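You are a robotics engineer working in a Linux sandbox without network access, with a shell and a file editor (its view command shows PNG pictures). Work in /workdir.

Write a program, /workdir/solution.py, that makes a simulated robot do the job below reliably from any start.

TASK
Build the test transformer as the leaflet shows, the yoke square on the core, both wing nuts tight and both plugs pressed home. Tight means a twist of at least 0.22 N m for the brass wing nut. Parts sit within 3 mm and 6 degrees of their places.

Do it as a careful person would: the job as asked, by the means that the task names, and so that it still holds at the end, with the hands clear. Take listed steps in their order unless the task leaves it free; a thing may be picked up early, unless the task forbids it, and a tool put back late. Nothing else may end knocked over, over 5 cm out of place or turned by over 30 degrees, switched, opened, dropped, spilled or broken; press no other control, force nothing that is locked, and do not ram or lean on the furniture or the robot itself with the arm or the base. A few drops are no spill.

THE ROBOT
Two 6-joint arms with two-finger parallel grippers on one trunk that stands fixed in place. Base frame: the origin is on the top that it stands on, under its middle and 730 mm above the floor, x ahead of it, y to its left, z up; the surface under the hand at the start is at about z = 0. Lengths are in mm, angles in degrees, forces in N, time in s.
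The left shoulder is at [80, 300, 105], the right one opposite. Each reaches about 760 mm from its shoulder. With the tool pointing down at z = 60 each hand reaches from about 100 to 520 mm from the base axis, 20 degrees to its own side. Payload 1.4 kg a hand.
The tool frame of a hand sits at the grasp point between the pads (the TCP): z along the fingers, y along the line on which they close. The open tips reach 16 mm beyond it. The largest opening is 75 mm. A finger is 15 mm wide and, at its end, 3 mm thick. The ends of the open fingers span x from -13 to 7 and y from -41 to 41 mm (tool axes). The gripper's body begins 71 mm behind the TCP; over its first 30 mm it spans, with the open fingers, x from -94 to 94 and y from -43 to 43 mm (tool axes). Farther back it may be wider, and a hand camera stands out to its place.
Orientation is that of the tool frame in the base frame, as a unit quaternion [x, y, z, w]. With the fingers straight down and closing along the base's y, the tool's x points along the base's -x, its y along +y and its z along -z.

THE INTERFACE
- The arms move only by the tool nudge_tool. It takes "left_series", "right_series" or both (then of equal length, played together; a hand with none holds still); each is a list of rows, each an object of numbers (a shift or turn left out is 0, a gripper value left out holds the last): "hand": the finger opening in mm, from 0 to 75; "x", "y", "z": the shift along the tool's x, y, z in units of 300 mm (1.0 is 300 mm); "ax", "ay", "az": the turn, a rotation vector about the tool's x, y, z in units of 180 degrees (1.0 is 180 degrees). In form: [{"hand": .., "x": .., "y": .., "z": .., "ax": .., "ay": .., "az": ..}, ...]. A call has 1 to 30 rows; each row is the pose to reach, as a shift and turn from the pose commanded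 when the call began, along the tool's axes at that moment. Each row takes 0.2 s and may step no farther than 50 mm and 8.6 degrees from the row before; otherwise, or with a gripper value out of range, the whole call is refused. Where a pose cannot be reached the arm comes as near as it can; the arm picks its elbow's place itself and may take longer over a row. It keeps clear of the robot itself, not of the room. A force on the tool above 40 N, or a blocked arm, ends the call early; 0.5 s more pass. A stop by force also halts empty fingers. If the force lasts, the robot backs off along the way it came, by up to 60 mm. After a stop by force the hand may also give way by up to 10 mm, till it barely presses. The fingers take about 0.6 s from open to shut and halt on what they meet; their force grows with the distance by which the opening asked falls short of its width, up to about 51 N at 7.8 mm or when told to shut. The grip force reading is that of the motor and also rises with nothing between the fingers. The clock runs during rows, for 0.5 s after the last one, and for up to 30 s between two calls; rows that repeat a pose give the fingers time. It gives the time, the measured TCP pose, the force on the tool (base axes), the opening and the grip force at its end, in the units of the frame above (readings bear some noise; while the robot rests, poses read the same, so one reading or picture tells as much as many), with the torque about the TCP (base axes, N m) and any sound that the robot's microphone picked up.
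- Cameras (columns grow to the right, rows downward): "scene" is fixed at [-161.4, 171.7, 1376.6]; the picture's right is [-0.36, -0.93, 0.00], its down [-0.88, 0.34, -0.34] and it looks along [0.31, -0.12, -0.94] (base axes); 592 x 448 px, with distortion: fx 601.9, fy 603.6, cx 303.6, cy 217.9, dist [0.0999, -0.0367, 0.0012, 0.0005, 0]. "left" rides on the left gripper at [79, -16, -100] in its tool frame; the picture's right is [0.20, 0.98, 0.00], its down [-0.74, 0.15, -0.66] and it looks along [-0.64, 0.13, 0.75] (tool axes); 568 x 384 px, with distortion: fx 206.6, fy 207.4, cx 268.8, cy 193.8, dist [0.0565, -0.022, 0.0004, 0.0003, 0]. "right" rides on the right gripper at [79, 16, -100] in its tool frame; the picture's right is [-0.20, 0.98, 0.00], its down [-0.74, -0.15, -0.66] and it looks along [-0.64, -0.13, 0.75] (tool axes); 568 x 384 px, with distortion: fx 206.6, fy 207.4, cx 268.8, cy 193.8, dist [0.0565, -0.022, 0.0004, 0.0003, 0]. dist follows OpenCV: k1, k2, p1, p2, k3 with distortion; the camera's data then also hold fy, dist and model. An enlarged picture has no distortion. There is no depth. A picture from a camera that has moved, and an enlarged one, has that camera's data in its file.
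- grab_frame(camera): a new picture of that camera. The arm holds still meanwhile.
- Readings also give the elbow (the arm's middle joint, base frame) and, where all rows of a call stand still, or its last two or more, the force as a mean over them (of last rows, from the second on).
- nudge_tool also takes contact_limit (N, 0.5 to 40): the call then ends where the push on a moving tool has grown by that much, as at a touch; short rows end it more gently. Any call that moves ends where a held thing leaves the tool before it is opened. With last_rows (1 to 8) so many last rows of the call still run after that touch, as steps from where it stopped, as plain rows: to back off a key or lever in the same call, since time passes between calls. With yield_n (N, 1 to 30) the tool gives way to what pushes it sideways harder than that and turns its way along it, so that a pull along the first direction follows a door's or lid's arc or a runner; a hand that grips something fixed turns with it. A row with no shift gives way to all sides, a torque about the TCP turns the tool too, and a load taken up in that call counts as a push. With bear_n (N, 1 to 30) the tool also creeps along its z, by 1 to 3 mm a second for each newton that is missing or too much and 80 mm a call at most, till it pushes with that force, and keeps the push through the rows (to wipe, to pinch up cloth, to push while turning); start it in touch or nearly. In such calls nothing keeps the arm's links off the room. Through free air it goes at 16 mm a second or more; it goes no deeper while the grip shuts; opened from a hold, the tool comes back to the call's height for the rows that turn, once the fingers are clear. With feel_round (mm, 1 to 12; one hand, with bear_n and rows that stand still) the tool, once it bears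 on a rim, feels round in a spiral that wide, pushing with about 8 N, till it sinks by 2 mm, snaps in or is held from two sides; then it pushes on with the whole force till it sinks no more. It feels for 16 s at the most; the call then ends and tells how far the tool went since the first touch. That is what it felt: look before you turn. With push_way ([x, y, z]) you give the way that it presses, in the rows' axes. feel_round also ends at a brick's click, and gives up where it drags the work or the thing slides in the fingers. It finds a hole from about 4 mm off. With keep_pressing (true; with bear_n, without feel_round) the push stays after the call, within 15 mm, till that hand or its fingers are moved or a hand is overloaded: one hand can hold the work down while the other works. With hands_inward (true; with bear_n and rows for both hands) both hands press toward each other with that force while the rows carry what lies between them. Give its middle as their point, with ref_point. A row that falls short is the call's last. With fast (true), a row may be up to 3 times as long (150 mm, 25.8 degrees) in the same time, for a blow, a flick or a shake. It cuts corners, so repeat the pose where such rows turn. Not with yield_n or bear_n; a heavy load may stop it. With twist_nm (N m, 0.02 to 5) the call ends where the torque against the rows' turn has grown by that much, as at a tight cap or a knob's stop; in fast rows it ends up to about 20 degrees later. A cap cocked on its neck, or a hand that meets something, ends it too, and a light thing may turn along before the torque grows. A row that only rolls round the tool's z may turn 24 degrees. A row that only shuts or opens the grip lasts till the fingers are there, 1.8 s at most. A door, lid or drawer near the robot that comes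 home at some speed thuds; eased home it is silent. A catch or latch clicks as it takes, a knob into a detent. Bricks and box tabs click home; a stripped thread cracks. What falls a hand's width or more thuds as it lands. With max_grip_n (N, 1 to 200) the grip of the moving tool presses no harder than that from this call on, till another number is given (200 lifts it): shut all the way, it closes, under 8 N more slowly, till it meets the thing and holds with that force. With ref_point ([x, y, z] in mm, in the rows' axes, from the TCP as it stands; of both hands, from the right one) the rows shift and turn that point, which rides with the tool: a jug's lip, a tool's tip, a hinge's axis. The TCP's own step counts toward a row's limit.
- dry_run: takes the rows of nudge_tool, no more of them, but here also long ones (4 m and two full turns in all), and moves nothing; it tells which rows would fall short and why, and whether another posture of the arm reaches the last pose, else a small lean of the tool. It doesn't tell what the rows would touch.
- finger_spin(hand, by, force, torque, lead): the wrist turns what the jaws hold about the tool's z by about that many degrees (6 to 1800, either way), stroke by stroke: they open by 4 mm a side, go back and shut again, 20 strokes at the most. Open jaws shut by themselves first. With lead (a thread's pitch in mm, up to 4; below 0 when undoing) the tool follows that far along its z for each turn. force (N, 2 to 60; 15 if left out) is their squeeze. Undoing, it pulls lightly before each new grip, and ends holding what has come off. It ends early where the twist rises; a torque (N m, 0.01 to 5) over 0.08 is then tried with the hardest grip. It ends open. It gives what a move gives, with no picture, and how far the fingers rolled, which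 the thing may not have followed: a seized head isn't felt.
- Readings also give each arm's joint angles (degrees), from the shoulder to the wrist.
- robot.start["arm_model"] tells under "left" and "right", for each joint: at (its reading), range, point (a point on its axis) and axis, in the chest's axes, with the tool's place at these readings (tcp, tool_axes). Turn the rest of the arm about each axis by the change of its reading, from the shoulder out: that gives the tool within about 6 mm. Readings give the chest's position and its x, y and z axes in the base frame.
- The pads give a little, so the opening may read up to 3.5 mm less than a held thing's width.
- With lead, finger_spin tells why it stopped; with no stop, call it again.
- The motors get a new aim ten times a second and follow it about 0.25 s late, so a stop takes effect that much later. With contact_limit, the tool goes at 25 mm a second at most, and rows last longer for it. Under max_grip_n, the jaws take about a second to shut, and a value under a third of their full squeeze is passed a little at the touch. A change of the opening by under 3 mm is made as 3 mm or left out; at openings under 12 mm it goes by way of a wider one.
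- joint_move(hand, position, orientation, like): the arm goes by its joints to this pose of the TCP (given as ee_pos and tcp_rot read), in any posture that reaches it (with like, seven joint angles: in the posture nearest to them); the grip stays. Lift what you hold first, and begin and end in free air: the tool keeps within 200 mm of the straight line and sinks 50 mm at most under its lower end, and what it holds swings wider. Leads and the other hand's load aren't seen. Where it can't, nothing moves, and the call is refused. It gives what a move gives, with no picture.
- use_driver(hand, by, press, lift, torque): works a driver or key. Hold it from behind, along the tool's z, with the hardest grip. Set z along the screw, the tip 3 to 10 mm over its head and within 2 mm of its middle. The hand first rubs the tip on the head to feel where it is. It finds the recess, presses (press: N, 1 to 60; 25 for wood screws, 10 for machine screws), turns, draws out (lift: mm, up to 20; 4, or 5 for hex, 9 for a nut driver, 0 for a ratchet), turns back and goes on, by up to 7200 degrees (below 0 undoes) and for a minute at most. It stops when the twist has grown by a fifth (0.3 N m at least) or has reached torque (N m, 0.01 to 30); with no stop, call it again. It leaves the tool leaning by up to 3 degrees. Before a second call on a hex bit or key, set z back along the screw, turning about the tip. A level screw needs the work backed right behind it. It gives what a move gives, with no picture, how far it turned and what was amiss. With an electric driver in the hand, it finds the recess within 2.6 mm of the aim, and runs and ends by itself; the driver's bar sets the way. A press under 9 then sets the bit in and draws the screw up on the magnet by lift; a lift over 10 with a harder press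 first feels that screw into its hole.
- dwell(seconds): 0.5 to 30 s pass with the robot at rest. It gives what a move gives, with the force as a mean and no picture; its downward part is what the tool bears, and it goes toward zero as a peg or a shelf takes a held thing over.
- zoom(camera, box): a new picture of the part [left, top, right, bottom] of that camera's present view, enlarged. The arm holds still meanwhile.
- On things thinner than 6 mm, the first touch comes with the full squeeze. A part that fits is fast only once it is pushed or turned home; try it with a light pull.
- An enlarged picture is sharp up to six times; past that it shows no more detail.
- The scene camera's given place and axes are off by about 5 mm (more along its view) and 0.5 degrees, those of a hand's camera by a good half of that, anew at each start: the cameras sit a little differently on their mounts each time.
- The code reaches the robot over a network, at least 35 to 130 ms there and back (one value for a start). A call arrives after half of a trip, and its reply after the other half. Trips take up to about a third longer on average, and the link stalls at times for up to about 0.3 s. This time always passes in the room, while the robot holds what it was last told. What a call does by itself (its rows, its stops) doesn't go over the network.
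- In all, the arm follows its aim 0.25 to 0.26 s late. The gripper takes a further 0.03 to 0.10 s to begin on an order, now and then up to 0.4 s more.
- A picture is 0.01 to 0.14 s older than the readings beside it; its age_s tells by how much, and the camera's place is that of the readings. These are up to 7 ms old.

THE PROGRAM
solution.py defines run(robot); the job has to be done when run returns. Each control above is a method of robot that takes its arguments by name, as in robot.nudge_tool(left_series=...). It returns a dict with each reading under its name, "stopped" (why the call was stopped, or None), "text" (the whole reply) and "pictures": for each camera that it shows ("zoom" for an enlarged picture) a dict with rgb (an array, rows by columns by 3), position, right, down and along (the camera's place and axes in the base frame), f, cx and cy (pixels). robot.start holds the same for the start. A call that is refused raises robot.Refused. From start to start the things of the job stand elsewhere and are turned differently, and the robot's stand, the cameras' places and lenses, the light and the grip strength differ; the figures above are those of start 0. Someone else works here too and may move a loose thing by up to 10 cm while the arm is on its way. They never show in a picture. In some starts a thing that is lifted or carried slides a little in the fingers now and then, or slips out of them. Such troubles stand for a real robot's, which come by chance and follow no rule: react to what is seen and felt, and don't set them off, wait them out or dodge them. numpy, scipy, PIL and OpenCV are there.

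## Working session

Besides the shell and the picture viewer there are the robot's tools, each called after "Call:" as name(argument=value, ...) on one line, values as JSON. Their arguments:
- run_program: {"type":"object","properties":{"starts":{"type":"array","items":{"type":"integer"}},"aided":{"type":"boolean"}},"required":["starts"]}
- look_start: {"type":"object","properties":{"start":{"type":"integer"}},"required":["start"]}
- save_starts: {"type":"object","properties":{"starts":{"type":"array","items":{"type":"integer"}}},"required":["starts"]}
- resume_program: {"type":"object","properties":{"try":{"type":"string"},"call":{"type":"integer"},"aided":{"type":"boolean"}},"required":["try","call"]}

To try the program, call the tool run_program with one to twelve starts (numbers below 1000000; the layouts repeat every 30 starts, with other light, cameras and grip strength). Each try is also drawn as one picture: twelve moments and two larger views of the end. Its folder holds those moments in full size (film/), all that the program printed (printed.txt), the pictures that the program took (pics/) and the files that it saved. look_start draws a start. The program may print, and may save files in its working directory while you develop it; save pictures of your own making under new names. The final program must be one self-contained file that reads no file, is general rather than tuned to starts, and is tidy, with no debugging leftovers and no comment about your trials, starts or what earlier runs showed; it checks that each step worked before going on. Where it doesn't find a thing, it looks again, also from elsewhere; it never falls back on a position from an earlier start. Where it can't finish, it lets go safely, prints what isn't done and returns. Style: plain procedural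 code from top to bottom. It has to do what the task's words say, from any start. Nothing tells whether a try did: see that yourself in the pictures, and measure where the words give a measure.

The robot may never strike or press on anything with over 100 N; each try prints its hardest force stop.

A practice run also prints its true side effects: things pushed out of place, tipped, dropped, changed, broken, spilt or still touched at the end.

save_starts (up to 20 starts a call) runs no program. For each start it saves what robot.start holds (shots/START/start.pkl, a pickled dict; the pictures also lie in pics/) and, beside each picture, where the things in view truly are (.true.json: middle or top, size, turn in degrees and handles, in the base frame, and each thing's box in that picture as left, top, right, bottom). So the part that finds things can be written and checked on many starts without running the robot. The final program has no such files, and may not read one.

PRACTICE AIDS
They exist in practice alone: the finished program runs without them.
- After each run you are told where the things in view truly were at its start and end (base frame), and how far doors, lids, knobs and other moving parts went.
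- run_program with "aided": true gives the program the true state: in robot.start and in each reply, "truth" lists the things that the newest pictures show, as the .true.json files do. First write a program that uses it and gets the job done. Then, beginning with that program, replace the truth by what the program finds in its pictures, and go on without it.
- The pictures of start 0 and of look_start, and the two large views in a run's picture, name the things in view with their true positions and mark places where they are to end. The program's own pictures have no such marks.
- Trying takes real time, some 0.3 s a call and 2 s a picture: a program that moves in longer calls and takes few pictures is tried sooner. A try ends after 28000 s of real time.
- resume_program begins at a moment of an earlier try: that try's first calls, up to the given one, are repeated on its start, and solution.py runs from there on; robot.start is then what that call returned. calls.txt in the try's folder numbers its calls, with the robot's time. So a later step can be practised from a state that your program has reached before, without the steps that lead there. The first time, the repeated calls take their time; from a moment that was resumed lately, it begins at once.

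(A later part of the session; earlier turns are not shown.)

```bash
cd /workdir; cat src/65_find.py
```

```text
# ---------------------------------------------------------------- finding the stand and the parts

# All things on the board, the large ones first, since they are then ruled out in the search for the small.
KINDS = {"stand": "stand", "red coil": "red coil", "blue coil": "blue coil", "plate": "plate", "bar": "bar",
         "plate rack": "plate rack", "bar rack": "bar rack", "yoke": "yoke", "holder": "holder",
         "left spacer": "spacer", "right spacer": "spacer", "lamp plug": "lamp plug",
         "bridging plug": "bridging plug", "left nut": "nut", "right nut": "nut"}
LOOSE = [name for name in KINDS if name not in ("stand", "plate rack", "bar rack", "holder")]
PERIODS = {"spacer": 90, "red coil": 360, "blue coil": 360}  # the turns after which parts look the same; else 180
SMALL = ("nut", "lamp plug", "bridging plug")
PARKED = {"left": np.array([35, -15, -5, 85, 0, 0.0]), "right": np.array([-35, -15, -5, 85, 0, 0.0])}


def begin(robot):
    S.clear()
    S.update(robot=robot, errors=np.zeros(39), sightings=[], headroom=180, left={}, right={})
    S["parts"] = {name: {"kind": kind, "shape": SHAPES[kind], "pose": None, "seat": None, "last": None,
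                         "refuted": [], "bad grips": []} for name, kind in KINDS.items()}
    note_readings(robot.start)
    for side in SIDES:
        arm, lens = S[side], robot.start["pictures"][side]
        mount = inv(arm["reading"]) @ camera_pose(lens)
        arm.update({"aim": arm["joints"], "opening": arm["width"], "holds": None, "grip": None, "lens": lens,
                    "droop": np.zeros(6),
                    "read mount": mount, "mount": mount, "mat": mat_tint(tints(lens["rgb"]))})


def spot_stand():
    """Finds the stand roughly with the scene camera. The arms make way if they hide it."""
    lens, shape = S["robot"].start["pictures"]["scene"], SHAPES["stand"]
    area = np.array([(150, -290), (520, 290)])
    points = apply(inv(camera_pose(lens)), block(*area.T, (0, 0)))
    best, seen = 0.45, None
    for outward in (None, 0, 40, -30):
        for side, s in zip(SIDES, (1, -1)):
            if outward is not None:
                raised = np.r_[S[side]["joints"][0], PARKED[side][1:]]
                play(side, rows_along([S[side]["joints"], raised, PARKED[side] + (s * outward, 0, 0, 0, 0, 0)]))
        shot = S["robot"].zoom(camera="scene", box=box_around(lens, points))["pictures"]["zoom"]
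        picture, camera = prepare(shot, mat_tint(tints(shot["rgb"]))), camera_pose(shot)
        depths = depth_map(picture, [])
        found = sorted(guesses(shape, [(EYE, range(-30, 31, 10))], picture, camera, depths, area), key=lambda g: -g[0])
        for _, pose, step in found[:4]:
            fit = match(shape, inv(camera) @ pose, picture, [], planar_doubt(shape, pose, step, step, 15, 1, 1, 5), 0.7, depths)
            note("spot", fit)
            if fit["worth"] > best:
                best, seen = fit["worth"], camera @ fit["pose"]
        if best > 0.62:
            break
    if seen is not None:
        S["errors"][36:] = *seen[:2, 3], bearing(seen[:2, 0])
        S["error doubt"] = spread(*ARM_DOUBT, *ARM_DOUBT, 14, 14, 2)
        S["parts"]["stand"].update(seat=EYE, pose=stand_pose())
    return seen is not None


def find_fingertips(side):
    """Corrects the camera's place on the hand by the open fingertips."""
    arm = S[side]
    back, half = inv(arm["read mount"]), arm["width"] / 2
    pictures = [enlarge(side, apply(back, block((-10, 8), (y - 5, y + 5), (0, 20)))) for y in (-half, half)]
    doubt = carry(arm["read mount"]) @ spread(3, 3, 5, 0.1, 0.1, 0.1) @ carry(arm["read mount"]).T
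    tips = tips_model(arm["width"])
    fits = [refine(tips, shift(x, y, z) @ back, pictures, [], doubt, (30, 22, 15, 10, 6, 4, 3), back)
            for x in (-3.5, 0, 3.5) for y in (-3, 0, 3) for z in (-8, 0, 8)]
    best = max(fits, key=lambda fit: fit["met"])
    print("tips", side, round(best["met"], 2), (best["pose"] @ inv(back))[:3, 3].round(1))
    if best["met"] > 0.72:
        arm["mount"] = inv(best["pose"])
    return best["met"] > 0.72


def see_stand(side, about=(0, 0, 70), radius=130):
    """Looks at the stand from where the hand is. Gives its pose as it shows from there, and calibrates by it."""
    picture = enlarge(side, around(apply(inv(camera_at(side)) @ stand_pose(), about), radius))
    doubt = 2 * sight_doubt(side, picture["joints"], stand_pose())
    fit = match(SHAPES["stand"], inv(camera_of(picture)) @ stand_pose(), picture, screens_for(picture, ["stand"]), doubt, 0.7)
    note("stand", fit)
    if fit["met"] < 0.58 or fit["count"] < 40:
        return None
    S["sightings"].append((side, picture["joints"], fit["pose"], np.linalg.inv(fit["information"] + 1e-3 * np.eye(6)), None))
    calibrate()
    return camera_of(picture) @ fit["pose"]


def calibrate_arm(side):
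    """Shows the stand to a hand's camera from several sides."""
    inward, tips, count = (-1 if side == "left" else 1), False, 0
    for way in ((7, 0, -7), (4, 4 * inward, -8), (0, 7 * inward, -7), (6, 3 * inward, -6), (2, 0, -9)):
        if (count < 3 or not tips) and go_and_see(side, apply(stand_pose(), (-10, 0, 60)), (260, 230, 200), unit(np.array(way))):
            tips = tips or find_fingertips(side)
            count += see_stand(side, (-10, 0, 60), 150) is not None
    return tips and count >= 2


def board_area(margin=0.0):
    return stand_pose()[:2, 3] + np.array([(-150 - margin, -445 - margin), (185, 445 + margin)])


def overlaps(name, pose):
    """Whether a part at this pose would lie deep inside a thing that is known."""
    others = [(part["shape"], inv(part["pose"])) for other, part in S["parts"].items()
              if part["pose"] is not None and other != name and (other != "holder" or "plug" not in name)]
    return gap(held_balls(S["parts"][name]["shape"], EYE), pose, others) < -4.5


def pins_show(shape, pose, picture, screens):
    """How much speaks for a plug's pins being where this pose has them; 0 if they would be hidden."""
    points = apply(pose, [(0, y, -z) for y in (-9.5, 9.5) for z in np.linspace(3, 14, 12)])
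    points -= 2.2 * unit(points)
    pixels = to_pixels(picture, points)
    seen = in_picture(picture, pixels) & ~hidden(points, [(shape, pose, -0.2), *screens])
    return np.mean(seen * (look_up(paint_map(picture, "brass"), pixels, 2) - 0.3))


def search(name, pictures, usual=True, starts=()):
    """Looks for a part at these poses and all over the pictures, and notes where it lies if it is there."""
    part, found, tried, fits = S["parts"][name], [], [], []
    shape, small = part["shape"], part["kind"] in SMALL
    ways = rests(part["kind"])[:1 + small + (part["kind"] == "nut")] if usual else rests(part["kind"])
    part["pose"] = None
    for picture in pictures:
        screens = screens_for(picture)
        view = picture, screens, depth_map(picture, screens)
        found += [(*guess, view) for guess in guesses(shape, ways, picture, camera_of(picture), view[2], board_area(55 * small))]
    found.sort(key=lambda guess: -guess[0])
    for score, pose, step, (picture, screens, depths) in [(2, pose, 4.0, view) for pose in starts] + found:
        if len(tried) == 10 or score < max(0.35, 0.7 * found[0][0] if found else 0):
            break
        if any(seen is picture and apart(pose, other)[0] < 15 and apart(pose, other)[1] < 25 for seen, other in tried):
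            continue
        tried.append((picture, pose))
        doubt = planar_doubt(shape, pose, step, step, 3, 1 + 5 * small, 1 + 5 * small, 7)
        both = [match(shape, inv(camera_of(picture)) @ pose, picture, screens, doubt, 0.8, depths)]
        if name == "bridging plug":
            both.append(judge(dict(both[0], pose=both[0]["pose"] @ shift(0, 0, 26) @ turn("y", 180)), shape, picture, depths))
        for fit in both:
            pose, worth = camera_of(picture) @ fit["pose"], fit["worth"] * min(1, fit["seen"] + 0.15)
            if worth > 0.56 and (score == 2 or not overlaps(name, pose)):
                worth += 0.7 * pins_show(shape, fit["pose"], picture, screens) if "plug" in name else 0
                worth *= 0.8 ** sum(norm(pose[:3, 3] - place) < 15 for place in part["refuted"])
                fits.append((worth, fit, picture))
    note("search " + name, max(fits, key=lambda entry: entry[0])[1] if fits else None)
    if fits:
        note_pose(name, *max(fits, key=lambda entry: entry[0])[1:])
    return bool(fits)


def note_pose(name, fit, picture):
    """Notes where a part was seen. One that lies level on the mat or its rack also calibrates the arm."""
    part, pose = S["parts"][name], camera_of(picture) @ fit["pose"]
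    height = rests(part["kind"])[0][0][2, 3]
    sure = part["kind"] not in SMALL and fit["worth"] > 0.75 and fit["seen"] > 0.7
    if sure and abs(pose[2, 3] - height) < 5 and apart(pose, level(pose, height))[1] < 3:
        doubt = np.linalg.inv(fit["information"] + 1e-3 * np.eye(6)) + spread(0, 0, 0.5, 0.2, 0.2, 0)
        S["sightings"].append((picture["side"], picture["joints"], fit["pose"], doubt, height))
        calibrate()
    part["pose"] = pose = camera_of(picture) @ fit["pose"]
    if name + " rack" in S["parts"] and S["parts"][name + " rack"]["pose"] is None and abs(pose[2, 3] - MAT - 12) < 5:
        S["parts"][name + " rack"]["pose"] = level(pose, MAT)


def survey(side, places, distances=(290, 250, 215)):
    """Pictures of these places on the board, given from the stand."""
    pictures = []
    for x, y in places:
        target = apply(stand_pose(), (x, y, MAT))
        if go_and_see(side, target, distances):
            pictures.append(enlarge(side, apply(inv(camera_at(side)), target + block((-100, 100), (-125, 125), (0, 0)))))
    return pictures


def at_rest(kind, pose):
    """The pose in which a part would rest that was seen like this, or None if it is near none."""
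    middle = SHAPES[kind]["corners"].mean(0)
    for rest, _ in rests(kind):
        spin = pose[:3, :3] @ rest[:3, :3].T
        near = turn("z", bearing((spin[0, 0] + spin[1, 1], spin[1, 0] - spin[0, 1]))) @ rest
        miss = apply(pose, middle) - apply(near, middle)
        if abs(miss[2]) < 4 and apart(pose, near)[1] < (11 if kind == "nut" else 6):
            return shift(*miss[:2]) @ near
    return None


def frame_part(side, shape, pose, margin):
    """An enlarged picture of a model at this pose."""
    corners = shape["corners"]
    return enlarge(side, apply(inv(camera_at(side)) @ pose, corners + margin * np.sign(corners - corners.mean(0))))


def see_part(side, name, unsure=4.0):
    """Looks at a loose part from where the hand is. Tells whether it is still about where it was."""
    part = S["parts"][name]
    shape, rest = part["shape"], at_rest(part["kind"], part["pose"])
    pose, tilt = (part["pose"], 5) if rest is None else (rest, 1)
    if unsure > 3 and part["kind"] in SMALL:
        return search(name, [frame_part(side, shape, pose, 12 + 2 * unsure)], False, [pose])
    picture = frame_part(side, shape, pose, 4 + 2 * unsure)
    doubt = planar_doubt(shape, pose, unsure, unsure, 3 if rest is None else 1.5, tilt, tilt, 1 + unsure)
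    fit = match(shape, inv(camera_of(picture)) @ pose, picture, screens_for(picture, [name]), doubt, 0.8)
    note("see " + name, fit)
    if fit["worth"] > 0.56:
        note_pose(name, fit, picture)
    return fit["worth"] > 0.56


def park(side):
    return np.abs(S[side]["joints"] - PARKED[side]).max() < 3 or travel(side, PARKED[side])


def near_side(point):
    return "left" if point[1] > stand_pose()[1, 3] else "right"


def look_round(usual=True, aside=0):
    """Pictures the whole board, and finds all that is loose on it anew."""
    pictures = []
    for side, s in zip(SIDES, (1, -1)):
        park(other_side(side))
        places = ((-50, 130), (95, 130), (95, 270), (95, 390), (-50, 390), (-50, 270))
        pictures += survey(side, [(x - aside, s * (y - aside)) for x, y in places])
    park("right")
    loose = [name for name, part in S["parts"].items() if part["seat"] is None and "rack" not in name]
    for name in loose:
        S["parts"][name]["pose"] = None
    for name in loose:
        if not search(name, pictures) and not usual:
            search(name, pictures, False)


def find(name):
    """Looks for a part round where it last was, and then all over the board."""
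    part = S["parts"][name]
    if part["last"] is not None:
        side, (x, y, _) = near_side(part["last"]), apply(inv(stand_pose()), part["last"])
        park(other_side(side))
        for place in ((x, y), (x - 60, y + 40), (x + 60, y - 40)):
            if search(name, survey(side, [np.clip(place, (-90, -400), (110, 400))]), False):
                return True
    for aside in (0, 45):
        if part["pose"] is None:
            look_round(False, aside)
    return part["pose"] is not None


def grip_doubt(side, scale):
    """How a held part may have slid and swung between the pads."""
    lever = carry(inv(S[side]["grip"]) @ shift(0, 0, 8))
    return lever @ spread(scale, 0.7, scale, 1.0, 2 * scale, 1.0) @ lever.T


def see_held(side, unsure=2.0):
    """Looks how the part sits in the hand. Tells whether it is there."""
    arm = S[side]
    shape, back = S["parts"][arm["holds"]]["shape"], inv(arm["mount"])
    picture = frame_part(side, shape, tool_at(side) @ arm["grip"], 4 + 2 * unsure)
    screens = [(hand_model(round(picture["width"])), back, 1.5)]
    for scale in (unsure, 3 * unsure):
        fit = match(shape, back @ arm["grip"], picture, screens, grip_doubt(side, scale), 0.75)
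        note("held " + arm["holds"], fit)
        if fit["worth"] > 0.55 or (fit["met"] > 0.68 and fit["worth"] > 0.4):
            print("   moved in hand", to_six(shift(0, 0, -8) @ arm["mount"] @ fit["pose"] @ inv(arm["grip"]) @ shift(0, 0, 8)).round(1))
            arm["grip"] = arm["mount"] @ fit["pose"]
            return True
    return False


def note(what, fit=None, *more):
    if isinstance(fit, dict): print("%6.1f %s met %.2f like %.2f seen %.2f n %d" % (S.get("time", 0), what, fit["met"], fit["like"], fit["seen"], fit["count"]))
    else: print("%6.1f" % S.get("time", 0), what, *([] if fit is None else [fit]), *more)
```

```bash
cd /workdir; cat src/70_grips.py
```

```text
# ---------------------------------------------------------------- choosing a grip

ALONG_X, ALONG_Y, ALONG_Z = turn("z", 90), EYE, turn("x", 90)
COIL_SITES = ([(shift(x, 0, z) @ ALONG_Y, 56, (x != 0) * 8 + (z < 9) * 8) for x in (0, -16, 16) for z in (48.75, 1.25)]
              + [(shift(x, y, 25) @ ALONG_Z, 50, 8) for x, y in ((0, 20), (0, -20), (18, 0), (0, 0))])
# Where the pads may meet a part: (a frame whose y is the line on which they close, the width there, a cost).
SITES = {"spacer": [(shift(0, 0, 6) @ way, 48, 0) for way in (ALONG_X, ALONG_Y)],
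         "red coil": COIL_SITES, "blue coil": COIL_SITES,
         "plate": [(shift(0, y, 4.5) @ ALONG_X, 48, abs(y) / 4) for y in (0, -20, 20)],
         "yoke": [(shift(0, 0, 17) @ ALONG_X, 26, 0)],
         "bar": [(shift(0, 0, 6) @ ALONG_X, 22, 0)],
         "nut": [(shift(0, 0, 14), 34, 0)] + [(turn("z", -19.5 * s) @ shift(3 * s, 0, 13.5), 33, 2) for s in (1, -1)],
         "bridging plug": [(shift(0, 0, 15), 32, 0), (shift(0, 0, 17) @ ALONG_X, 13, 3)],
         "lamp plug": [(shift(0, 0, 10), 32, 0), (shift(0, 0, 11) @ ALONG_X, 13, 3)]}
# The points of a pad (x, z) that may come to lie on a site; the farther from its edges, the better.
PAD = [(-2, 0), (-1, 4), (0, 7)] + [(x, z) for z in (9, 10, 11, 12, 13) for x in (-3, 0, 3)]
ROOMY, NARROW = 13, 6  # by how much the fingers open beyond a part's width


@lru_cache(maxsize=None)
def grips(kind):
    """All grips on a kind of part: the tool's poses in its frame, the widths and the costs."""
    rows = [(site @ turn("y", angle) @ turn("z", flip) @ shift(-x, 0, -z), width, cost + (z / 6.5) ** 2 + abs(x) / 6)
            for site, width, cost in SITES[kind] for angle in range(0, 360, 5) for flip in (0, 180) for x, z in PAD]
    return tuple(np.array(column) for column in zip(*rows))


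def strain(side, tools, rises):
    """What it costs an arm to have the tool at these poses and above them; infinite where it can't."""
    spare = np.min([leeway(joints_for(side, shift(0, 0, rise) @ tools)) for rise in rises], axis=0)
    tilt = np.degrees(np.arccos(np.clip(-tools[..., 2, 2], -1, 1)))
    return np.where((spare > 2.5) & (tilt < 80), 0.5 * np.maximum(9 - spare, 0) + (tilt / 35) ** 2, np.inf)


def crowding(side, tools, openings, things, rises):
    """What it costs to have the arm this near to things, here and on its way up; infinite where it touches."""
    links = np.min([link_gaps(side, np.nan_to_num(joints_for(side, shift(0, 0, rise) @ tools)), things)
                    for rise in {rises[0], rises[-1]}], axis=0)
    costs = np.where(links > 8, np.maximum(18 - links, 0) / 2, np.inf)
    for opening in np.unique(openings):
        own, balls = openings == opening, hand_balls(side, min(opening, 75))
        least = np.min([gaps(balls, shift(0, 0, rise) @ tools[own], things[1:], 6) for rise in rises], axis=0)
        free = (least > 0.2) & (gaps(balls, tools[own], things[:1], 1) > -0.3)
        costs[own] += np.where(free, 5 * (1 - least / 6) ** 2, np.inf)
    return costs


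def above_mat(tools, widths):
    tips = np.array([(x, s, z) for x, z in ((6, 16), (-5, 16), (-75, -45), (97, -107)) for s in (-1, 1)], float)
    heights = tools[..., 2, [0, 2]] @ tips[:, [0, 2]].T + tools[..., 2, 3:]
    return heights.min(-1) - np.abs(tools[..., 2, 1]) * (widths / 2 + 8) > MAT - 0.3


def cheapest(costs, more):
    """The index with the least cost once a further cost is added, which is only worked out where it matters."""
    order = np.argsort(costs)[:np.isfinite(costs).sum()]
    best, least = None, np.inf
    for first in range(0, min(len(order), 6000), 150):
        some = order[first:first + 150]
        if costs[some[0]] >= least:
            break
        totals = costs[some] + more(some)
        if totals.min() < least:
            best, least = some[totals.argmin()], totals.min()
    return best, least


def things_around(side, name):
    """The obstacles for planning: the other arm will make way."""
    things = obstacles(side, [name])
    return things[:1] + things[3:]


def choose_grip(side, name, start, goals, entry, goal_costs=0.0):
    """The best grip for taking a part from a pose to one of the goals: (cost, side, tool in the part, width, goal)."""
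    goals = shift(0, 0, 20) @ start[None] if goals is None else goals
    part = S["parts"][name]
    tools, widths, costs = grips(part["kind"])
    itself = (part["shape"], inv(start))
    over_mat = abs(start[1, 3] - stand_pose()[1, 3]) < 425
    for bad_side, bad in part["bad grips"]:
        costs = costs + 20 * (bad_side == side) * ((tools[:, :3, :3] * bad[:3, :3]).sum((1, 2)) > 2.85)
    costs = costs + np.where(above_mat(start @ tools, widths) | (not over_mat), strain(side, start @ tools, (0, 60)), np.inf)
    tools, widths, costs = (column[np.isfinite(costs)] for column in (tools, widths, costs))
    ends = goals[:, None] @ tools
    costs = np.where(above_mat(ends, widths), costs + strain(side, ends, (0, entry + 25)), np.inf)
    overlook = ends[..., 2, :3] @ (S[side]["mount"][:3, 3] - (0, 0, 10))
    costs += np.where(overlook > 12, np.maximum(75 - overlook, 0) / 6 + 8 * (overlook < 45), np.inf)
    costs += np.reshape(goal_costs, (-1, 1))
    things = things_around(side, name)

    def more(some):
        goal, grip = np.unravel_index(some, costs.shape)
        taking = crowding(side, start @ tools[grip], widths[grip] + NARROW, things, (0, 12, 30, 60))
        taking += np.minimum(crowding(side, start @ tools[grip], widths[grip] + 30, things, (60, 80, 105)), 20)
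        taking += crowding(side, start @ tools[grip], widths[grip] + 14, things[:1] + [itself], (0, 12))
        leaving = crowding(side, ends[goal, grip], widths[grip] + NARROW, things, np.arange(0, entry + 20, 14))
        return taking + np.maximum(leaving, crowding(side, ends[goal, grip], widths[grip], things, (0,)))

    best, cost = cheapest(costs.ravel(), more)
    if best is None:
        return np.inf, side, None, None, None
    goal, grip = np.unravel_index(best, costs.shape)
    far_side = (start[1, 3] + goals[goal][1, 3] - 2 * stand_pose()[1, 3]) * (-1 if side == "left" else 1)
    return cost + 4 * (far_side > 0), side, tools[grip], widths[grip], goals[goal]


def free_spots(name, near):
    """Places on the mat with room to put a part down and take it anew: in turn handy for one arm and for both."""
    part, things = S["parts"][name], things_around("left", name)[1:]
    places = np.array([stand_pose() @ shift(x, y, 25) for x in range(-115, 111, 25) for y in range(-385, 386, 35)])
    room = gaps(np.zeros((1, 4)), places, things, 170) - min(np.ptp(part["shape"]["corners"], axis=0).max() / 2, 45)
    spans = np.array([norm(places[:, :2, 3] - SHOULDER[side][:2, 3]) for side in SIDES])
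    costs = np.maximum(70 - room, 0) + 0.08 * norm(places[:, :2, 3] - near[:2])
    spots, usable = [], room > 15
    for strain_ in (0.2 * np.abs(spans.min(0) - 290), 0.4 * spans.max(0)) * 2:
        if usable.any():
            spots.append(places[np.where(usable, costs + strain_, np.inf).argmin(), :2, 3])
            usable &= norm(places[:, :2, 3] - spots[-1]) > 55
    return spots


def stops_at(name, spot):
    """The poses in which a part may be left at this place, clear of other things."""
    part = S["parts"][name]
    ways = [rest for rest, _ in rests(part["kind"]) if rest[2, 3] < MAT + 0.1 or part["kind"] not in ("plate", "bar")]
    stops = np.array([shift(*spot) @ turn("z", angle) @ shift(*-apply(rest, part["shape"]["corners"].mean(0))[:2]) @ rest
                      for rest in (ways[:1] if "plug" in name else ways) for angle in range(0, 360, 30)])
    return stops[gaps(held_balls(part["shape"], EYE), stops, things_around("left", name)[1:]) > 8]


def plan(name, goals, entry):
    """The next move that brings a part toward one of its goals, or None, and whether it ends there.

    Where no grip suits both ends, the part is first put down elsewhere, turned or stood up.
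    """
    start = S["parts"][name]["pose"]
    direct = min((choose_grip(side, name, start, goals, entry) for side in SIDES), key=lambda move: move[0])
    best, least = (direct[1:], True), direct[0]
    takers = [side for side in SIDES if least > 22 and np.isfinite(choose_grip(side, name, start, None, 0)[0])]
    for rank, spot in enumerate(free_spots(name, start[:3, 3]) if takers else []):
        if least < 25 + 10 * rank:
            break
        stops = stops_at(name, spot)
        onward = np.array([min(choose_grip(side, name, stop, goals, entry)[0] for side in SIDES) for stop in stops])
        if np.isfinite(onward).any():
            nearness = [min(apart(stop, good)[1] for good in stops[np.isfinite(onward)]) for stop in stops]
            onward = np.minimum(onward, 60 + np.array(nearness) / 3)
            for side in takers:
                move = choose_grip(side, name, start, stops, 35, onward)
                if move[0] < least:
                    best, least = (move[1:], False), move[0]
    return best if np.isfinite(least) else (None, False)


def plan_push(side, name):
    """A push with shut fingers that gives a cramped part more room: the tool's pose at its start, and its shift."""
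    part = S["parts"][name]
    things, points = things_around(side, name), held_balls(part["shape"], EYE)
    middle = apply(part["pose"], part["shape"]["corners"].mean(0))
    outline = apply(part["pose"], points[:, :3]) - middle
    funnel = np.array([(0, 0, z, radius) for z, radius in ((30, 0), (60, 25), (100, 60))], float)
    turns = np.array([pointing(heading, tilt) for heading in range(0, 360, 15) for tilt in (-15, 0, 12, 24, 36)])
    pushes = []
    for angle in range(0, 360, 15):
        way = turn("z", angle)[:3, 0]
        behind = -(outline @ way)[np.abs(outline @ turn("z", angle)[:3, 1]) < 12].min()
        for length in (25, 45, 70):
            passed = gaps(points, np.array([shift(*way * d) @ part["pose"] for d in np.linspace(0, length, 8)]), things[1:])
            end = middle + way * length
            room = min(passed[-1], 20) + 0.4 * gaps(funnel, shift(*end[:2])[None], things[1:], 40)[0] - 0.05 * length
            inside = np.minimum(end[:2] - board_area()[0], board_area()[1] - (60, 0) - end[:2]).min()
            if passed.min() > min(passed[0], 3) - 1.5:
                pushes.append((room + 0.4 * min(inside - 45, 0), way, behind, length))
    for _, way, behind, length in sorted(pushes, key=lambda push: -push[0])[:25]:
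        tools = np.vstack([shift(*(middle - way * (behind + d))[:2], MAT + 5) @ turns @ shift(0, 0, -14) for d in (8, 15)])
        costs = strain(side, tools, (0, 50))
        tools, costs, shut = tools[np.isfinite(costs)], costs[np.isfinite(costs)], np.zeros(np.isfinite(costs).sum(), int)
        costs += crowding(side, tools, shut, things + [(part["shape"], inv(part["pose"]))], (0, 15, 30, 50))
        for along in np.linspace(0, length + 7, 4)[1:]:
            tools, shut, costs = (column[np.isfinite(costs)] for column in (tools, shut, costs))
            later = shift(*way * along) @ tools
            costs += strain(side, later, (0,)) + crowding(side, later, shut, things, (0,))
        if np.isfinite(costs).any():
            return tools[costs.argmin()], way * (length + 7)
    return None, None
```

```bash
cd /workdir; cat src/75_handle.py
```

```text
# ---------------------------------------------------------------- taking and leaving parts

def tips_height(tool):
    return apply(tool, [(6, 0, 16), (-5, 0, 16)])[:, 2].min()


def room_to_open(side, name, tool, width):
    """How wide the fingers may open round a part without touching its neighbours."""
    things = things_around(side, name)[1:]
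    for opening in range(min(width + ROOMY, 75), width + NARROW, -2):
        balls = hand_balls(side, opening)
        if min(gap(balls, shift(0, 0, rise) @ tool, things) for rise in (0, 12, 30)) > (opening - width) / 2 - 2:
            return opening
    return width + NARROW


def above(side, tool, height):
    """The pose that much over this one, or as far over it as the arm reaches."""
    heights = [h for h in np.arange(height, 0, -4.0) if leeway(joints_for(side, shift(0, 0, h) @ tool)) > 0.5]
    return shift(0, 0, max(heights, default=0)) @ tool


def rise(side, height):
    return glide(side, above(side, tool_at(side), height), 14)


def holding(side):
    """Whether the fingers are as far apart as the held part is wide."""
    arm = S[side]
    return bool(arm["holds"]) and -5 < arm["width"] - arm["held width"] < 3


def held_pose(side):
    return tool_at(side) @ S[side]["grip"]


def over_stand(pose):
    return (np.abs(apply(inv(stand_pose()), pose[:3, 3])[:2]) < (60, 115)).all()


def lift_off(side):
    """Raises the held part from the mat, or off the legs of the core."""
    pose = held_pose(side)
    return rise(side, max(45, 130 - pose[2, 3]) if over_stand(pose) else 45)


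def let_go(side, pose, height):
    """Takes the load off the arm, leaves the part at this pose, and raises the hand."""
    arm = S[side]
    name, arm["holds"] = arm["holds"], None
    play(side, [arm["joints"]])
    open_to(side, room_to_open(side, name, tool_at(side), arm["held width"]), 2)
    S["parts"][name].update(pose=pose, last=pose[:3, 3])
    rise(side, height)


def pick(side, name, grip, width):
    """Takes a part up with this grip, after a look from above and one from near. Tells whether it is held."""
    arm, part = S[side], S["parts"][name]
    planned, opening = part["pose"], room_to_open(side, name, part["pose"] @ grip, width)
    top = apply(planned, part["shape"]["corners"])[:, 2].max() - tips_height(planned @ grip)
    part["last"] = planned[:3, 3]
    park(other_side(side))
    if not travel(side, joints_for(side, shift(0, 0, min(60, top + 45)) @ planned @ grip), opening):
        return False
    for unsure, height in ((5.0, top + 5), (2.0, 0)):
        if not see_part(side, name, unsure) and height:
            part["pose"] = None
            part["refuted"].append(planned[:3, 3])
            return False
        part["pose"] = nearest_alike(part["kind"], part["pose"], planned)
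        if max(apart(planned @ grip, part["pose"] @ grip)) > 14:
            print("   elsewhere", apart(planned @ grip, part["pose"] @ grip))
            return False
        if glide(side, shift(0, 0, height) @ part["pose"] @ grip, 10 if height else 6):
            rise(side, 40)
            return False
    print("   at part", to_six(inv(part["pose"] @ grip) @ tool_at(side)), (tool_at(side) - part["pose"] @ grip)[2, 3].round(1))
    arm.update({"holds": name, "held width": width, "grip": inv(tool_at(side)) @ part["pose"], "source": part["pose"]})
    arm["grip"] = shift(0, (inv(grip) - arm["grip"])[1, 3]) @ arm["grip"]
    open_to(side, 0, 4)
    print("   closed", name, arm["width"], "of", width)
    if not holding(side):
        let_go(side, part["pose"], 50)
        return False
    part["pose"] = None
    lift_off(side)
    return holding(side) and see_held(side)


def nearest_alike(kind, pose, other):
    """Of the poses in which a part looks the same as in this one, that which is nearest to the other."""
    alike = [pose @ turn("z", angle) for angle in range(0, 360, PERIODS.get(kind, 180))]
    return min(alike, key=lambda pose: apart(pose, other)[1])


def carry_to(side, pose):
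    """Carries the held part to this pose in free air."""
    return travel(side, joints_for(side, pose @ inv(S[side]["grip"]))) and holding(side)


def bear_down(side, pose, forces):
    """Lowers the held part to this pose, pressing with one force after the other. Gives how far it stays above."""
    arm = S[side]
    tool, point = pose @ inv(arm["grip"]), arm["grip"][:3, 3]
    path = line(side, tool_at(side), tool, 9)
    for force in forces:
        force += WEIGHTS.get(arm["holds"], 0)
        if play(side, path + [path[-1]], loads=[downward(0)] * len(path) + [downward(force)], point=point):
            break
        print("   borne", force, miss_of(held_pose(side), pose))
        if (held_pose(side) - pose)[2, 3] < 0.8:
            break
        path = path[-1:]
    return (held_pose(side) - pose)[2, 3]


def placing_costs(side, poses, entry):
    """What it costs to bring the held part to these poses as it now sits in the hand; infinite where it can't."""
    arm = S[side]
    tools, things = poses @ inv(arm["grip"]), things_around(side, arm["holds"])
    least = np.min([gaps(hand_balls(side, arm["held width"]), shift(0, 0, rise) @ tools, things, 6)
                    for rise in np.arange(0, entry + 1, 14)], axis=0)
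    spare = np.min([leeway(joints_for(side, shift(0, 0, rise) @ tools)) for rise in (0, entry + 12)], axis=0)
    return np.where((least > -1.5) & (spare > 0.5), 6 - least + np.maximum(6 - spare, 0), np.inf)


def put_down(side, pose):
    """Sets the held part on the mat. Tells whether it did."""
    if not carry_to(side, above(side, pose @ inv(S[side]["grip"]), 55) @ S[side]["grip"]):
        return False
    see_held(side)
    if not np.isfinite(placing_costs(side, pose[None], 10)[0]):
        return False
    bear_down(side, pose, [1.0])
    if holding(side):
        let_go(side, pose, 60)
    return not S[side]["holds"]


def free_hand(side):
    """Empties a hand after a step has gone wrong: puts down what it holds, or notes where that fell."""
    arm = S[side]
    name = arm["holds"]
    for _ in range(3):
        if holding(side):
            if over_stand(held_pose(side)) or held_pose(side)[2, 3] < 45:
                lift_off(side)
            park(other_side(side))
            see_held(side, 3.0)
            stops = [stop for spot in free_spots(name, arm["source"][:3, 3]) for stop in stops_at(name, spot)]
            stops = np.array([arm["source"]] * (not over_stand(arm["source"])) + stops).reshape(-1, 4, 4)
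            costs = placing_costs(side, stops, 25) + np.linspace(0, 6, len(stops))
            if np.isfinite(costs).any():
                put_down(side, stops[costs.argmin()])
    if arm["holds"] and not holding(side):
        fell, arm["holds"] = held_pose(side), None
        note("FELL " + name, fell[:3, 3])
        S["parts"][name].update(pose=None, last=fell[:3, 3])
        open_to(side, arm["held width"] + NARROW)
        rise(side, 40)
        if over_stand(fell):
            see_fallen(side, name, fell)


def see_fallen(side, name, pose):
    """Looks for a part on the stand, straight under the pose at which it left the hand."""
    shape, fits = S["parts"][name]["shape"], []
    picture = frame_part(side, shape, shift(0, 0, -30) @ pose, 45)
    back, screens = inv(camera_of(picture)), screens_for(picture)
    depths, doubt = depth_map(picture, screens), planar_doubt(shape, pose, 4, 4, 5, 7, 7, 7)
    for height in np.arange(pose[2, 3], 25, -11.0):
        fits.append(match(shape, back @ shift(0, 0, height - pose[2, 3]) @ pose, picture, screens, doubt, 0.7, depths))
    fit = max(fits, key=lambda fit: fit["worth"] * min(1, fit["seen"] + 0.4), default=None)
    note("fallen " + name, fit)
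    if fit and fit["worth"] > 0.62:
        S["parts"][name]["pose"] = camera_of(picture) @ fit["pose"]


def push(name):
    """Looks at a cramped part and pushes it into the open. Tells whether that gave anything to go on with."""
    part = S["parts"][name]
    side, before = near_side(part["pose"][:3, 3]), part["pose"]
    part["last"] = before[:3, 3]
    park(other_side(side))
    if go_and_see(side, before[:3, 3], (170, 210, 250)) and not see_part(side, name, 5.0):
        part["pose"] = None
    if part["pose"] is None or norm((part["pose"] - before)[:3, 3]) > 10:
        return True
    tool, way = plan_push(side, name)
    if tool is None or not travel(side, joints_for(side, shift(0, 0, 50) @ tool), 0):
        return False
    note("PUSH " + name, way)
    if not glide(side, tool):
        glide(side, shift(*way) @ tool, 6)
        glide(side, shift(*way - 4 * unit(way)) @ tool)
    part.update(pose=None, last=part["last"] + way)
    rise(side, 60)
    open_to(side, 60)
    return True


def make_room(name):
    """Helps a part that can't be gripped: pushes it, or else moves a loose neighbour. Tells whether it could."""
    if push(name):
        return True
    place = S["parts"][name]["pose"][:3, 3]
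    near = sorted((norm(part["pose"][:3, 3] - place), other) for other, part in S["parts"].items()
                  if other != name and other in LOOSE and part["seat"] is None and part["pose"] is not None)
    for other in [other for distance, other in near if distance < 130]:
        start = S["parts"][other]["pose"]
        for spot in free_spots(other, start[:3, 3]):
            cost, side, grip, width, stop = min((choose_grip(side, other, start, stops_at(other, spot), 35) for side in SIDES),
                                                key=lambda move: move[0])
            if np.isfinite(cost):
                if pick(side, other, grip, width):
                    put_down(side, stop)
                free_hand(side)
                return True
        if push(other):
            return True
    return False


# ---------------------------------------------------------------- guiding a part onto its seat

def see_pair(eye, name, pose, doubt, base):
    """Sees a part near this pose and the base that it goes on in one picture. Gives both poses, or None."""
    shape, below = S["parts"][name]["shape"], S["parts"][base]
    margin = 14 if S["parts"][name]["kind"] in SMALL else 30
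    picture = frame_part(eye, shape, shift(0, 0, -margin / 2) @ pose, margin)
    camera, screens = camera_of(picture), screens_for(picture, [name, base])
    back = inv(camera)
    upper = match(shape, back @ pose, picture, screens + [(below["shape"], back @ below["pose"], -0.7)], doubt, 0.7)
    note("pair " + name, upper)
    if upper["met"] < 0.55 or upper["worth"] < 0.35:
        return None
    doubt = 2 * sight_doubt(eye, picture["joints"], below["pose"]) + (base != "stand") * spread(0.6, 0.6, 0.4, 0.4, 0.4, 1.5)
    lower = match(below["shape"], back @ below["pose"], picture, screens + [(shape, upper["pose"], 0.7)], doubt, 0.55)
    note("pair " + base, lower)
    if lower["met"] < 0.6 or lower["count"] < 20:
        return None
    return camera @ upper["pose"], camera @ lower["pose"]


def compare(side, eye, base, seat):
    """The pose of the held part's seat as the holding arm reckons it, or None if that doesn't show."""
    arm = S[side]
    doubt = grip_doubt(side, 1.0) + (eye != side) * spread(2, 2, 2, 0.7, 0.7, 0.7)
    pair = see_pair(eye, arm["holds"], held_pose(side), doubt, base) if holding(side) else None
    if pair is None and holding(side) and see_held(side, 3.0):
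        pair = see_pair(eye, arm["holds"], held_pose(side), doubt, base)
    if pair is None:
        return None
    if eye == side:
        arm["grip"] = inv(tool_at(side)) @ pair[0]
    return held_pose(side) @ inv(pair[0]) @ pair[1] @ seat


def thread_on(side, eye, base, seat, entry):
    """Dabs with the held part till it has dipped below the entry, the height at which it could catch.

    Each miss is seen and made up for in the next dab. Gives the seat's pose once the part is in line.
    """
    arm, offset, random = S[side], np.zeros(6), np.random.default_rng(int(S["time"]))
    corners = S["parts"][arm["holds"]]["shape"]["corners"] * (0.5, 0.8, 0)
    for attempt in range(16):
        place = compare(side, eye, base, seat)
        if place is None:
            return None
        miss, height = miss_of(held_pose(side), place), (apply(held_pose(side), corners) - apply(place, corners))[:, 2].max()
        print("   dab", attempt, "miss", miss, "height %.1f" % height, "entry", entry)
        if attempt and (height < entry - 2 and norm(miss[:2]) < 2.5 if entry else miss[2] < 1.5 and norm(miss[:2]) < 1.2):
            return place
        if "plug" in arm["holds"] and attempt > 3 and norm(miss[:2]) < 0.6:
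            return place
        if attempt:
            offset = np.clip(offset - 0.6 * miss * (1, 1, 0, 1, 1, 1), -3, 3)
        stray = np.r_[random.normal(0, min(0.08 * attempt, 0.9), 2), 0, 0, 0, 0]
        tool = moved(place, offset + stray) @ inv(arm["grip"])
        lifted = shift(0, 0, max(entry + 5 - miss[2], 0)) @ tool_at(side)
        over, down = shift(0, 0, entry + 4) @ tool, shift(0, 0, entry - (6 if entry else 3)) @ tool
        path = line(side, tool_at(side), lifted, 9)[-1:] + line(side, lifted, over, 6) + line(side, over, down, 4)
        if play(side, path):
            return None
    return None


def watch(eye, name, pose):
    """Brings a hand's camera to where it sees a part on the stand from the front and from its own side."""
    near = S["parts"][name]["kind"] in SMALL
    way = unit(np.array([5, -4 if eye == "left" else 4, -5]))
    return go_and_see(eye, pose[:3, 3], (190, 230, 270) if near else (270, 300, 240), way)


def set_on(side, base, seat, entry):
    """Brings the held part onto its seat and leaves it there. Tells whether it did."""
    name, goal = S[side]["holds"], S["parts"][base]["pose"] @ seat
    if not (carry_to(side, shift(0, 0, entry + 12) @ goal) and see_held(side)):
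        return False
    snap("over " + name)
    eyes = [other_side(side), side] if name in ("yoke", "bar") else [side, other_side(side)]
    for eye in (eyes[0], eyes[0], eyes[1]):
        if not holding(side) or not np.isfinite(placing_costs(side, goal[None], entry)[0]):
            return False
        if eye != side and not watch(eye, name, shift(0, 0, entry / 2) @ goal):
            continue
        see_stand(eye, (0, 0.6 * (goal - stand_pose())[1, 3], 100), 125)
        place = thread_on(side, eye, base, seat, entry)
        if place is None:
            continue
        if push_in(side, eye, base, seat, place) if "plug" in name else bear_down(side, place, (1.5, 4, 8)) < 2:
            if holding(side):
                let_go(side, held_pose(side) if "plug" in name else goal, max(entry + 20, 40))
                return True
    return False


def seen_on(eye, name, base):
    """The pose of a part in the frame of its base, as a hand's camera sees both from where it is; or None."""
    part = S["parts"][name]
    doubt = 2 * sight_doubt(eye, S[eye]["joints"], part["pose"]) + spread(1, 1, 2.5, 1, 1, 1.5)
    pair = see_pair(eye, name, part["pose"], doubt, base)
    return None if pair is None else inv(pair[1]) @ pair[0]


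def inspect(eye, name, base):
    """Looks at a part on its base, if need be from elsewhere too. Gives its pose in the base's frame, or None."""
    part = S["parts"][name]
    seen = seen_on(eye, name, base)
    for side in (eye, other_side(eye)):
        if seen is None and park(other_side(side)) and watch(side, name, part["pose"]):
            seen = seen_on(side, name, base)
    part["pose"] = None if seen is None else S["parts"][base]["pose"] @ seen
    return seen


def sits(name, seen, seat):
    """Whether a part that was seen at this pose is on its seat."""
    miss = miss_of(nearest_alike(S["parts"][name]["kind"], seen, seat), seat)
    print("   sits?", name, miss)
    return norm(miss[:2]) < 2.2 and abs(miss[2]) < 2.0 and norm(miss[3:]) < 4.0
```

```bash
cd /workdir; cat src/80_nuts.py src/90_build.py
```

```text
# ---------------------------------------------------------------- the wing nuts

NUT_CLEAR, NUT_GRIP = 52, 30.5  # the openings for passing round the wings and for a light grip on them
TIGHT, FIRM = 0.36, 0.43  # the readings of the twist that count and that are aimed at; they hold up to 0.1 N m of friction


def see_nut(side, name, unsure=4.0):
    """Looks at a nut on its stud from where the hand is. Notes its height and how its wings stand."""
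    part, stand = S["parts"][name], SHAPES["stand"]
    shape, (_, y, z) = part["shape"], part["seat"][:3, 3]
    picture = enlarge(side, around(apply(inv(camera_at(side)) @ stand_pose(), (0, y, z)), 38))
    back, screens = inv(camera_of(picture)), screens_for(picture, [name])
    depths, grid = depth_map(picture, screens), np.mgrid[-1:2, -1:2, -3:4].reshape(3, -1).T * (1.5, 1.5, unsure / 2)
    found = []
    for angle in HALF:
        poses = back @ scatter(stand_pose() @ shift(0, y, z) @ turn("z", angle), np.c_[grid, 0 * grid])
        like = likeness(shape, poses, picture, depths)[0]
        found.append((like.max(), poses[like.argmax()]))
    found.sort(key=lambda guess: -guess[0])
    fit = max((match(shape, pose, picture, screens, spread(1, 1, 1.5, 2, 2, 7), 0.75, depths) for _, pose in found[:3]),
              key=lambda fit: fit["worth"])
    note("nut on stud", fit)
    seen = inv(back @ stand_pose()) @ fit["pose"]
    print("   nut at", seen[:3, 3], "axis", seen[:3, 2], "yaw %.0f" % bearing(seen[:2, 0]))
    if fit["worth"] < 0.5:
        return None
    part["seat"] = shift(0, y, seen[2, 3]) @ turn("z", bearing(seen[:2, 0]))
    part["pose"] = stand_pose() @ part["seat"]
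    return stand_pose() @ seen


def wing_grip(side, nut, roll):
    """The most upright tool pose at this roll that has the wings' tips of a nut between the pads."""
    outward = bearing(nut[:3, 3] - SHOULDER[side][:3, 3])
    tilts = np.array([turn("z", outward) @ turn("y", -tilt) @ turn("z", roll) @ DOWN for tilt in range(41)])
    tools = shift(*nut[:3, 3] + (0, 0, 13.5)) @ tilts @ shift(1, 0, -10)
    return tools[np.argmax(leeway(joints_for(side, shift(0, 0, 4) @ tools)) > 2)]


def wing_roll(side, nut, low):
    """The roll, from low to half a turn above it, at which the fingers close along the wings."""
    return low + (bearing(nut[:2, 0]) - bearing(nut[:3, 3] - SHOULDER[side][:3, 3]) - low) % 180


def roll_of(side, nut):
    """The roll at which the hand now is round a nut."""
    return wrap(bearing(-tool_at(side)[:2, 0]) - bearing(nut[:3, 3] - SHOULDER[side][:3, 3]))


def rolling(side, nut, first, last):
    """Joint angles that roll the hand round a nut."""
    rolls = np.linspace(first, last, int(abs(last - first) / 20) + 2)
    return [joints_for(side, wing_grip(side, nut, roll)) for roll in rolls]


def stroke(side, nut, roll):
    """Turns a nut by up to half a turn in a light grip, which slips once it bears, and rolls back.

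    Gives the roll at which its wings should then stand.
    """
    last = max(roll - 184, -94)
    turning, back = rolling(side, nut, roll, last), rolling(side, nut, last, last + 184)
    path = [turning[0]] * 3 + turning + [turning[-1]] * 2 + back + [back[-1]]
    gripping = len(turning) + 3
    openings = [NUT_CLEAR] + [NUT_GRIP] * gripping + [NUT_CLEAR] * (len(path) - gripping - 1)
    loads = [np.array([0, 0, -1.0, 0, 0, -0.05]) * (3 <= k < gripping) for k in range(len(path))]
    if play(side, path, openings, loads, fast=True):
        open_to(side, NUT_CLEAR)
    return last + 180


def tighten(side, nut, roll):
    """Twists a nut on by up to 50 degrees in the hardest grip. Gives the twist that it withstood, in N m."""
    arm = S[side]
    play(side, [joints_for(side, wing_grip(side, nut, roll))] * 5, [NUT_CLEAR] * 2 + [0] * 3)
    first, angle, twists, most = tool_at(side), 0.0, [0.0], 0.0
    axis = shift(*apply(first, (-1, 0, 10)))
    while angle < 50 and most < FIRM and twists[-1] > most - 0.15:
        angle += 8 if twists[-1] < 0.22 else 3.5
        if not 30 < arm["width"] < 38 or play(side, [joints_for(side, axis @ turn("z", -angle) @ inv(axis) @ first)] * 3):
            break
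        twists.append(arm["moment"][2])
        most = max(most, np.mean(twists[-2:]))
        note("twist", angle, "turned %.2f" % miss_of(tool_at(side), first)[5], arm["moment"], arm["width"], arm["force"])
    play(side, [arm["joints"]] * 3, [arm["opening"], NUT_CLEAR, NUT_CLEAR])
    return most


def screw_down(name):
    """Runs a nut down its stud and tightens it. Tells whether it is tight."""
    part = S["parts"][name]
    side, nut, due, twist = near_side(part["pose"][:3, 3]), part["pose"], None, 0.0
    park(other_side(side))
    if not travel(side, joints_for(side, wing_grip(side, shift(0, 0, 26) @ nut, wing_roll(side, nut, -70))), NUT_CLEAR):
        return False
    for count in range(45):
        nut = see_nut(side, name)
        if nut is None:
            rise(side, 20)
            nut = see_nut(side, name, 8.0)
        if nut is None:
            part["pose"] = None
            break
        roll, here = wing_roll(side, nut, -70), roll_of(side, nut)
        if tips_height(tool_at(side)) > nut[2, 3] + 16:
            play(side, rolling(side, shift(0, 0, 24) @ nut, here, roll), NUT_CLEAR, fast=True)
            glide(side, wing_grip(side, nut, roll))
        elif abs(here - roll) > 12:
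            play(side, rolling(side, nut, here, roll), NUT_CLEAR, fast=True)
        if twist > 0.16 or (due is not None and abs(wrap(roll - due, 180)) > 20):
            snap("tighten " + name)
            twist, due = tighten(side, nut, roll), None
            if twist > TIGHT:
                break
        else:
            due = stroke(side, nut, roll)
    rise(side, 30)
    down = part["pose"] is not None and see_nut(side, name) is not None and part["seat"][2, 3] < 156.5
    return down and twist > TIGHT


# ---------------------------------------------------------------- the plugs

HOME = shift(-36.1, 0, 50)  # a plug that is pressed home, in its coil's frame
SHOULDERS = {"bridging plug": 26, "lamp plug": 18}  # the heights at which the fingertips press
STRADDLE = 17  # the opening that has a fingertip on each side of the lamp


def lean_on(side, tool, point, before, force):
    """Lets a point of the tool, which stays over this pose, press down with a force that was another before."""
    joints = joints_for(side, shift(0, 0, (tool_at(side) - tool)[2, 3]) @ tool)
    return play(side, [joints] * 3, loads=[downward((before + force) / 2), downward(force), downward(force)], point=point)


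def push_in(side, eye, base, seat, place):
    """Pushes the held plug into its sockets far enough to stand there. Tells whether it does."""
    arm, before, height = S[side], 2.0, np.inf
    tool, point = place @ inv(arm["grip"]), arm["grip"][:3, 3]
    for force in (4, 8, 12, 17, 22):
        stopped, before = lean_on(side, tool, point, before, force), force
        place = None if stopped else compare(side, eye, base, seat)
        if place is None:
            break
        height = (held_pose(side) - place)[2, 3]
        print("   pushed in", force, miss_of(held_pose(side), place), arm["force"], "read", (tool_at(side) - tool)[2, 3].round(1))
        if height < 1.5:
            break
    if not stopped:
        lean_on(side, tool, point, before, 0)
    return height < 4


def pressing_tool(side, name):
    """The pose at which both fingertips rest on top of a plug, with the hand as clear of the rest as may be."""
    plug = S["parts"][name]["pose"]
    top = apply(plug, (0, 0, SHOULDERS[name]))
    heading = wrap(bearing(plug[:2, 0]), 180)
    tools = np.array([shift(*top) @ pointing(heading, tilt) @ shift(-5, 0, -15) for tilt in range(6, 46, 3)])
    things = things_around(side, name)
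    costs = strain(side, tools, (-8, 25)) + np.arange(len(tools)) * 0.3
    costs += 8 - np.min([gaps(hand_balls(side, STRADDLE), shift(0, 0, rise) @ tools, things, 8) for rise in (-6, 0, 15)], axis=0)
    return tools[costs.argmin()]


def press_home(eye, name, coil):
    """Presses a plug with the fingertips, harder each time, till it is seen to be home. Tells whether it is."""
    part = S["parts"][name]
    side = near_side(S["parts"][coil]["pose"][:3, 3])
    seen, before = inspect(eye, name, coil), np.inf
    for force in (14, 24, 33, 42, 55):
        if seen is None or norm((seen - HOME)[:2, 3]) > 2.5 or seen[2, 2] < 0.99:
            return False
        print("   plug stands", miss_of(nearest_alike(name, seen, HOME), HOME))
        park(other_side(side))
        if not travel(side, joints_for(side, shift(0, 0, 22) @ pressing_tool(side, name)), STRADDLE):
            return False
        see_part(side, name, 2.0)
        snap("press " + name)
        tool, last = pressing_tool(side, name), 0.0
        glide(side, tool, 8)
        for step in np.linspace(0, force, int(force / 6) + 2)[1:]:
            stopped, last = lean_on(side, tool, (5, 0, 15), last, step), step
            print("   press %.0f" % step, miss_of(tool_at(side), tool), S[side]["force"])
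            if stopped:
                break
        else:
            lean_on(side, tool, (5, 0, 15), last, 0)
        rise(side, 24)
        seen = inspect(side, name, coil)
        if seen is not None:
            proud = (seen - HOME)[2, 3]
            print("   proud", proud)
            if proud < 0.8 and before - proud < 0.4:
                return sits(name, seen, HOME)
            before = proud
    return before < 1.5 and seen is not None and sits(name, seen, HOME)


# ---------------------------------------------------------------- the job

# The leaflet's steps: the part, its base, where the hand leaves it there, and the height above that at which it enters.
STEPS = [("left spacer", "stand", shift(0, 42, 54), 66), ("right spacer", "stand", shift(0, -42, 54), 66),
         ("red coil", "stand", shift(0, 42, 62), 58), ("blue coil", "stand", shift(0, -42, 62), 58),
         ("plate", "stand", shift(0, 0, 112), 8), ("yoke", "stand", shift(0, 0, 120), 0), ("bar", "stand", shift(0, 0, 146), 22),
         ("left nut", "stand", shift(0, 90, 160.5), 7), ("right nut", "stand", shift(0, -90, 160.5), 7),
         ("bridging plug", "red coil", shift(0, 0, 7) @ HOME, 8), ("lamp plug", "blue coil", shift(0, 0, 7) @ HOME, 8)]


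def swap_twins(name, only_if_nearer):
    """Lets the left and the right one of a pair of loose parts change names. Tells whether they did."""
    if not name.startswith("left"):
        return False
    one, other = S["parts"][name], S["parts"][name.replace("left", "right")]
    if other["pose"] is None or (only_if_nearer and one["pose"] is not None and one["pose"][1, 3] > other["pose"][1, 3]):
        return False
    S["parts"][name], S["parts"][name.replace("left", "right")] = other, one
    return True


def secure(eye, name, base, seat):
    """Finishes a part that was left on its seat and checks it. Tells whether it is as the leaflet wants it."""
    part = S["parts"][name]
    if part["kind"] == "nut":
        part["seat"] = inv(stand_pose()) @ part["pose"]
        done = screw_down(name)
        seat = part["seat"]
    elif "plug" in name:
        done, seat = press_home(eye, name, base), HOME
    else:
        seen = inspect(eye, name, base)
        done = seen is not None and sits(name, seen, seat)
    part["seat"] = S["parts"][base]["seat"] @ seat if done else None
    if done:
        part["pose"] = stand_pose() @ part["seat"]
    return done


def fit_part(name, base, seat, entry):
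    """Does one step of the leaflet, and makes up for what goes wrong in it. Tells whether it is done."""
    swap_twins(name, True)
    side, swapped = "right", False
    for _ in range(14):
        part = S["parts"][name]
        if any(S[side]["holds"] for side in SIDES) or (part["pose"] is None and not find(name)):
            return False
        snap("plan " + name)
        step = 30 if part["kind"] == "nut" else PERIODS.get(part["kind"], 180)
        goals = np.array([S["parts"][base]["pose"] @ seat @ turn("z", angle) for angle in range(0, 360, step)])
        off = (part["pose"] - goals[0])[:3, 3]
        if part["kind"] in SMALL and norm(off[:2]) < 2.5 and off[2] < entry - 2 or sits(name, part["pose"], goals[0]):
            if secure(side, name, base, seat):
                return True
            if part["pose"] is None or part["kind"] in SMALL and norm((part["pose"] - goals[0])[:2, 3]) < 2.5:
                continue
        move, final = plan(name, goals, entry)
        if move is None:
            if not swapped and swap_twins(name, False):
                swapped = True
            elif not make_room(name):
                return False
            continue
        side, grip, width, goal = move
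        note("PLAN " + name, side, final, "tilt %.0f > %.0f" % (np.degrees(np.arccos(-(part["pose"] @ grip)[2, 2])), np.degrees(np.arccos(-(goal @ grip)[2, 2]))), "width", width, "to", goal[:3, 3])
        went_well = pick(side, name, grip, width) and (
            set_on(side, base, inv(S["parts"][base]["pose"]) @ goal, entry) if final else put_down(side, goal))
        if not went_well:
            note("WENT WRONG " + name)
            part["bad grips"].append((side, grip))
            free_hand(side)
        elif final and secure(other_side(side) if name in ("yoke", "bar") else side, name, base, seat):
            return True
    return False


def build():
    """Builds the transformer. Gives the names of the parts that are not in place."""
    if not (spot_stand() and all(calibrate_arm(side) and park(side) for side in SIDES)):
        return [step[0] for step in STEPS]
    S["headroom"] = 95
    look_round()
    for number, step in enumerate(STEPS):
        if not fit_part(*step):
            return [step[0] for step in STEPS[number:]]
        note("DONE " + step[0])
    return []


def run(robot):
    begin(robot)
    try:
        undone = build()
    except robot.Refused as refusal:
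        print("The robot refused a call:", refusal)
        undone = [name for name, *_ in STEPS if S["parts"][name]["seat"] is None]
    for side in SIDES:
        free_hand(side)
        park(side)
    print("Not done: " + ", ".join(undone) if undone else "The transformer is built.")
```

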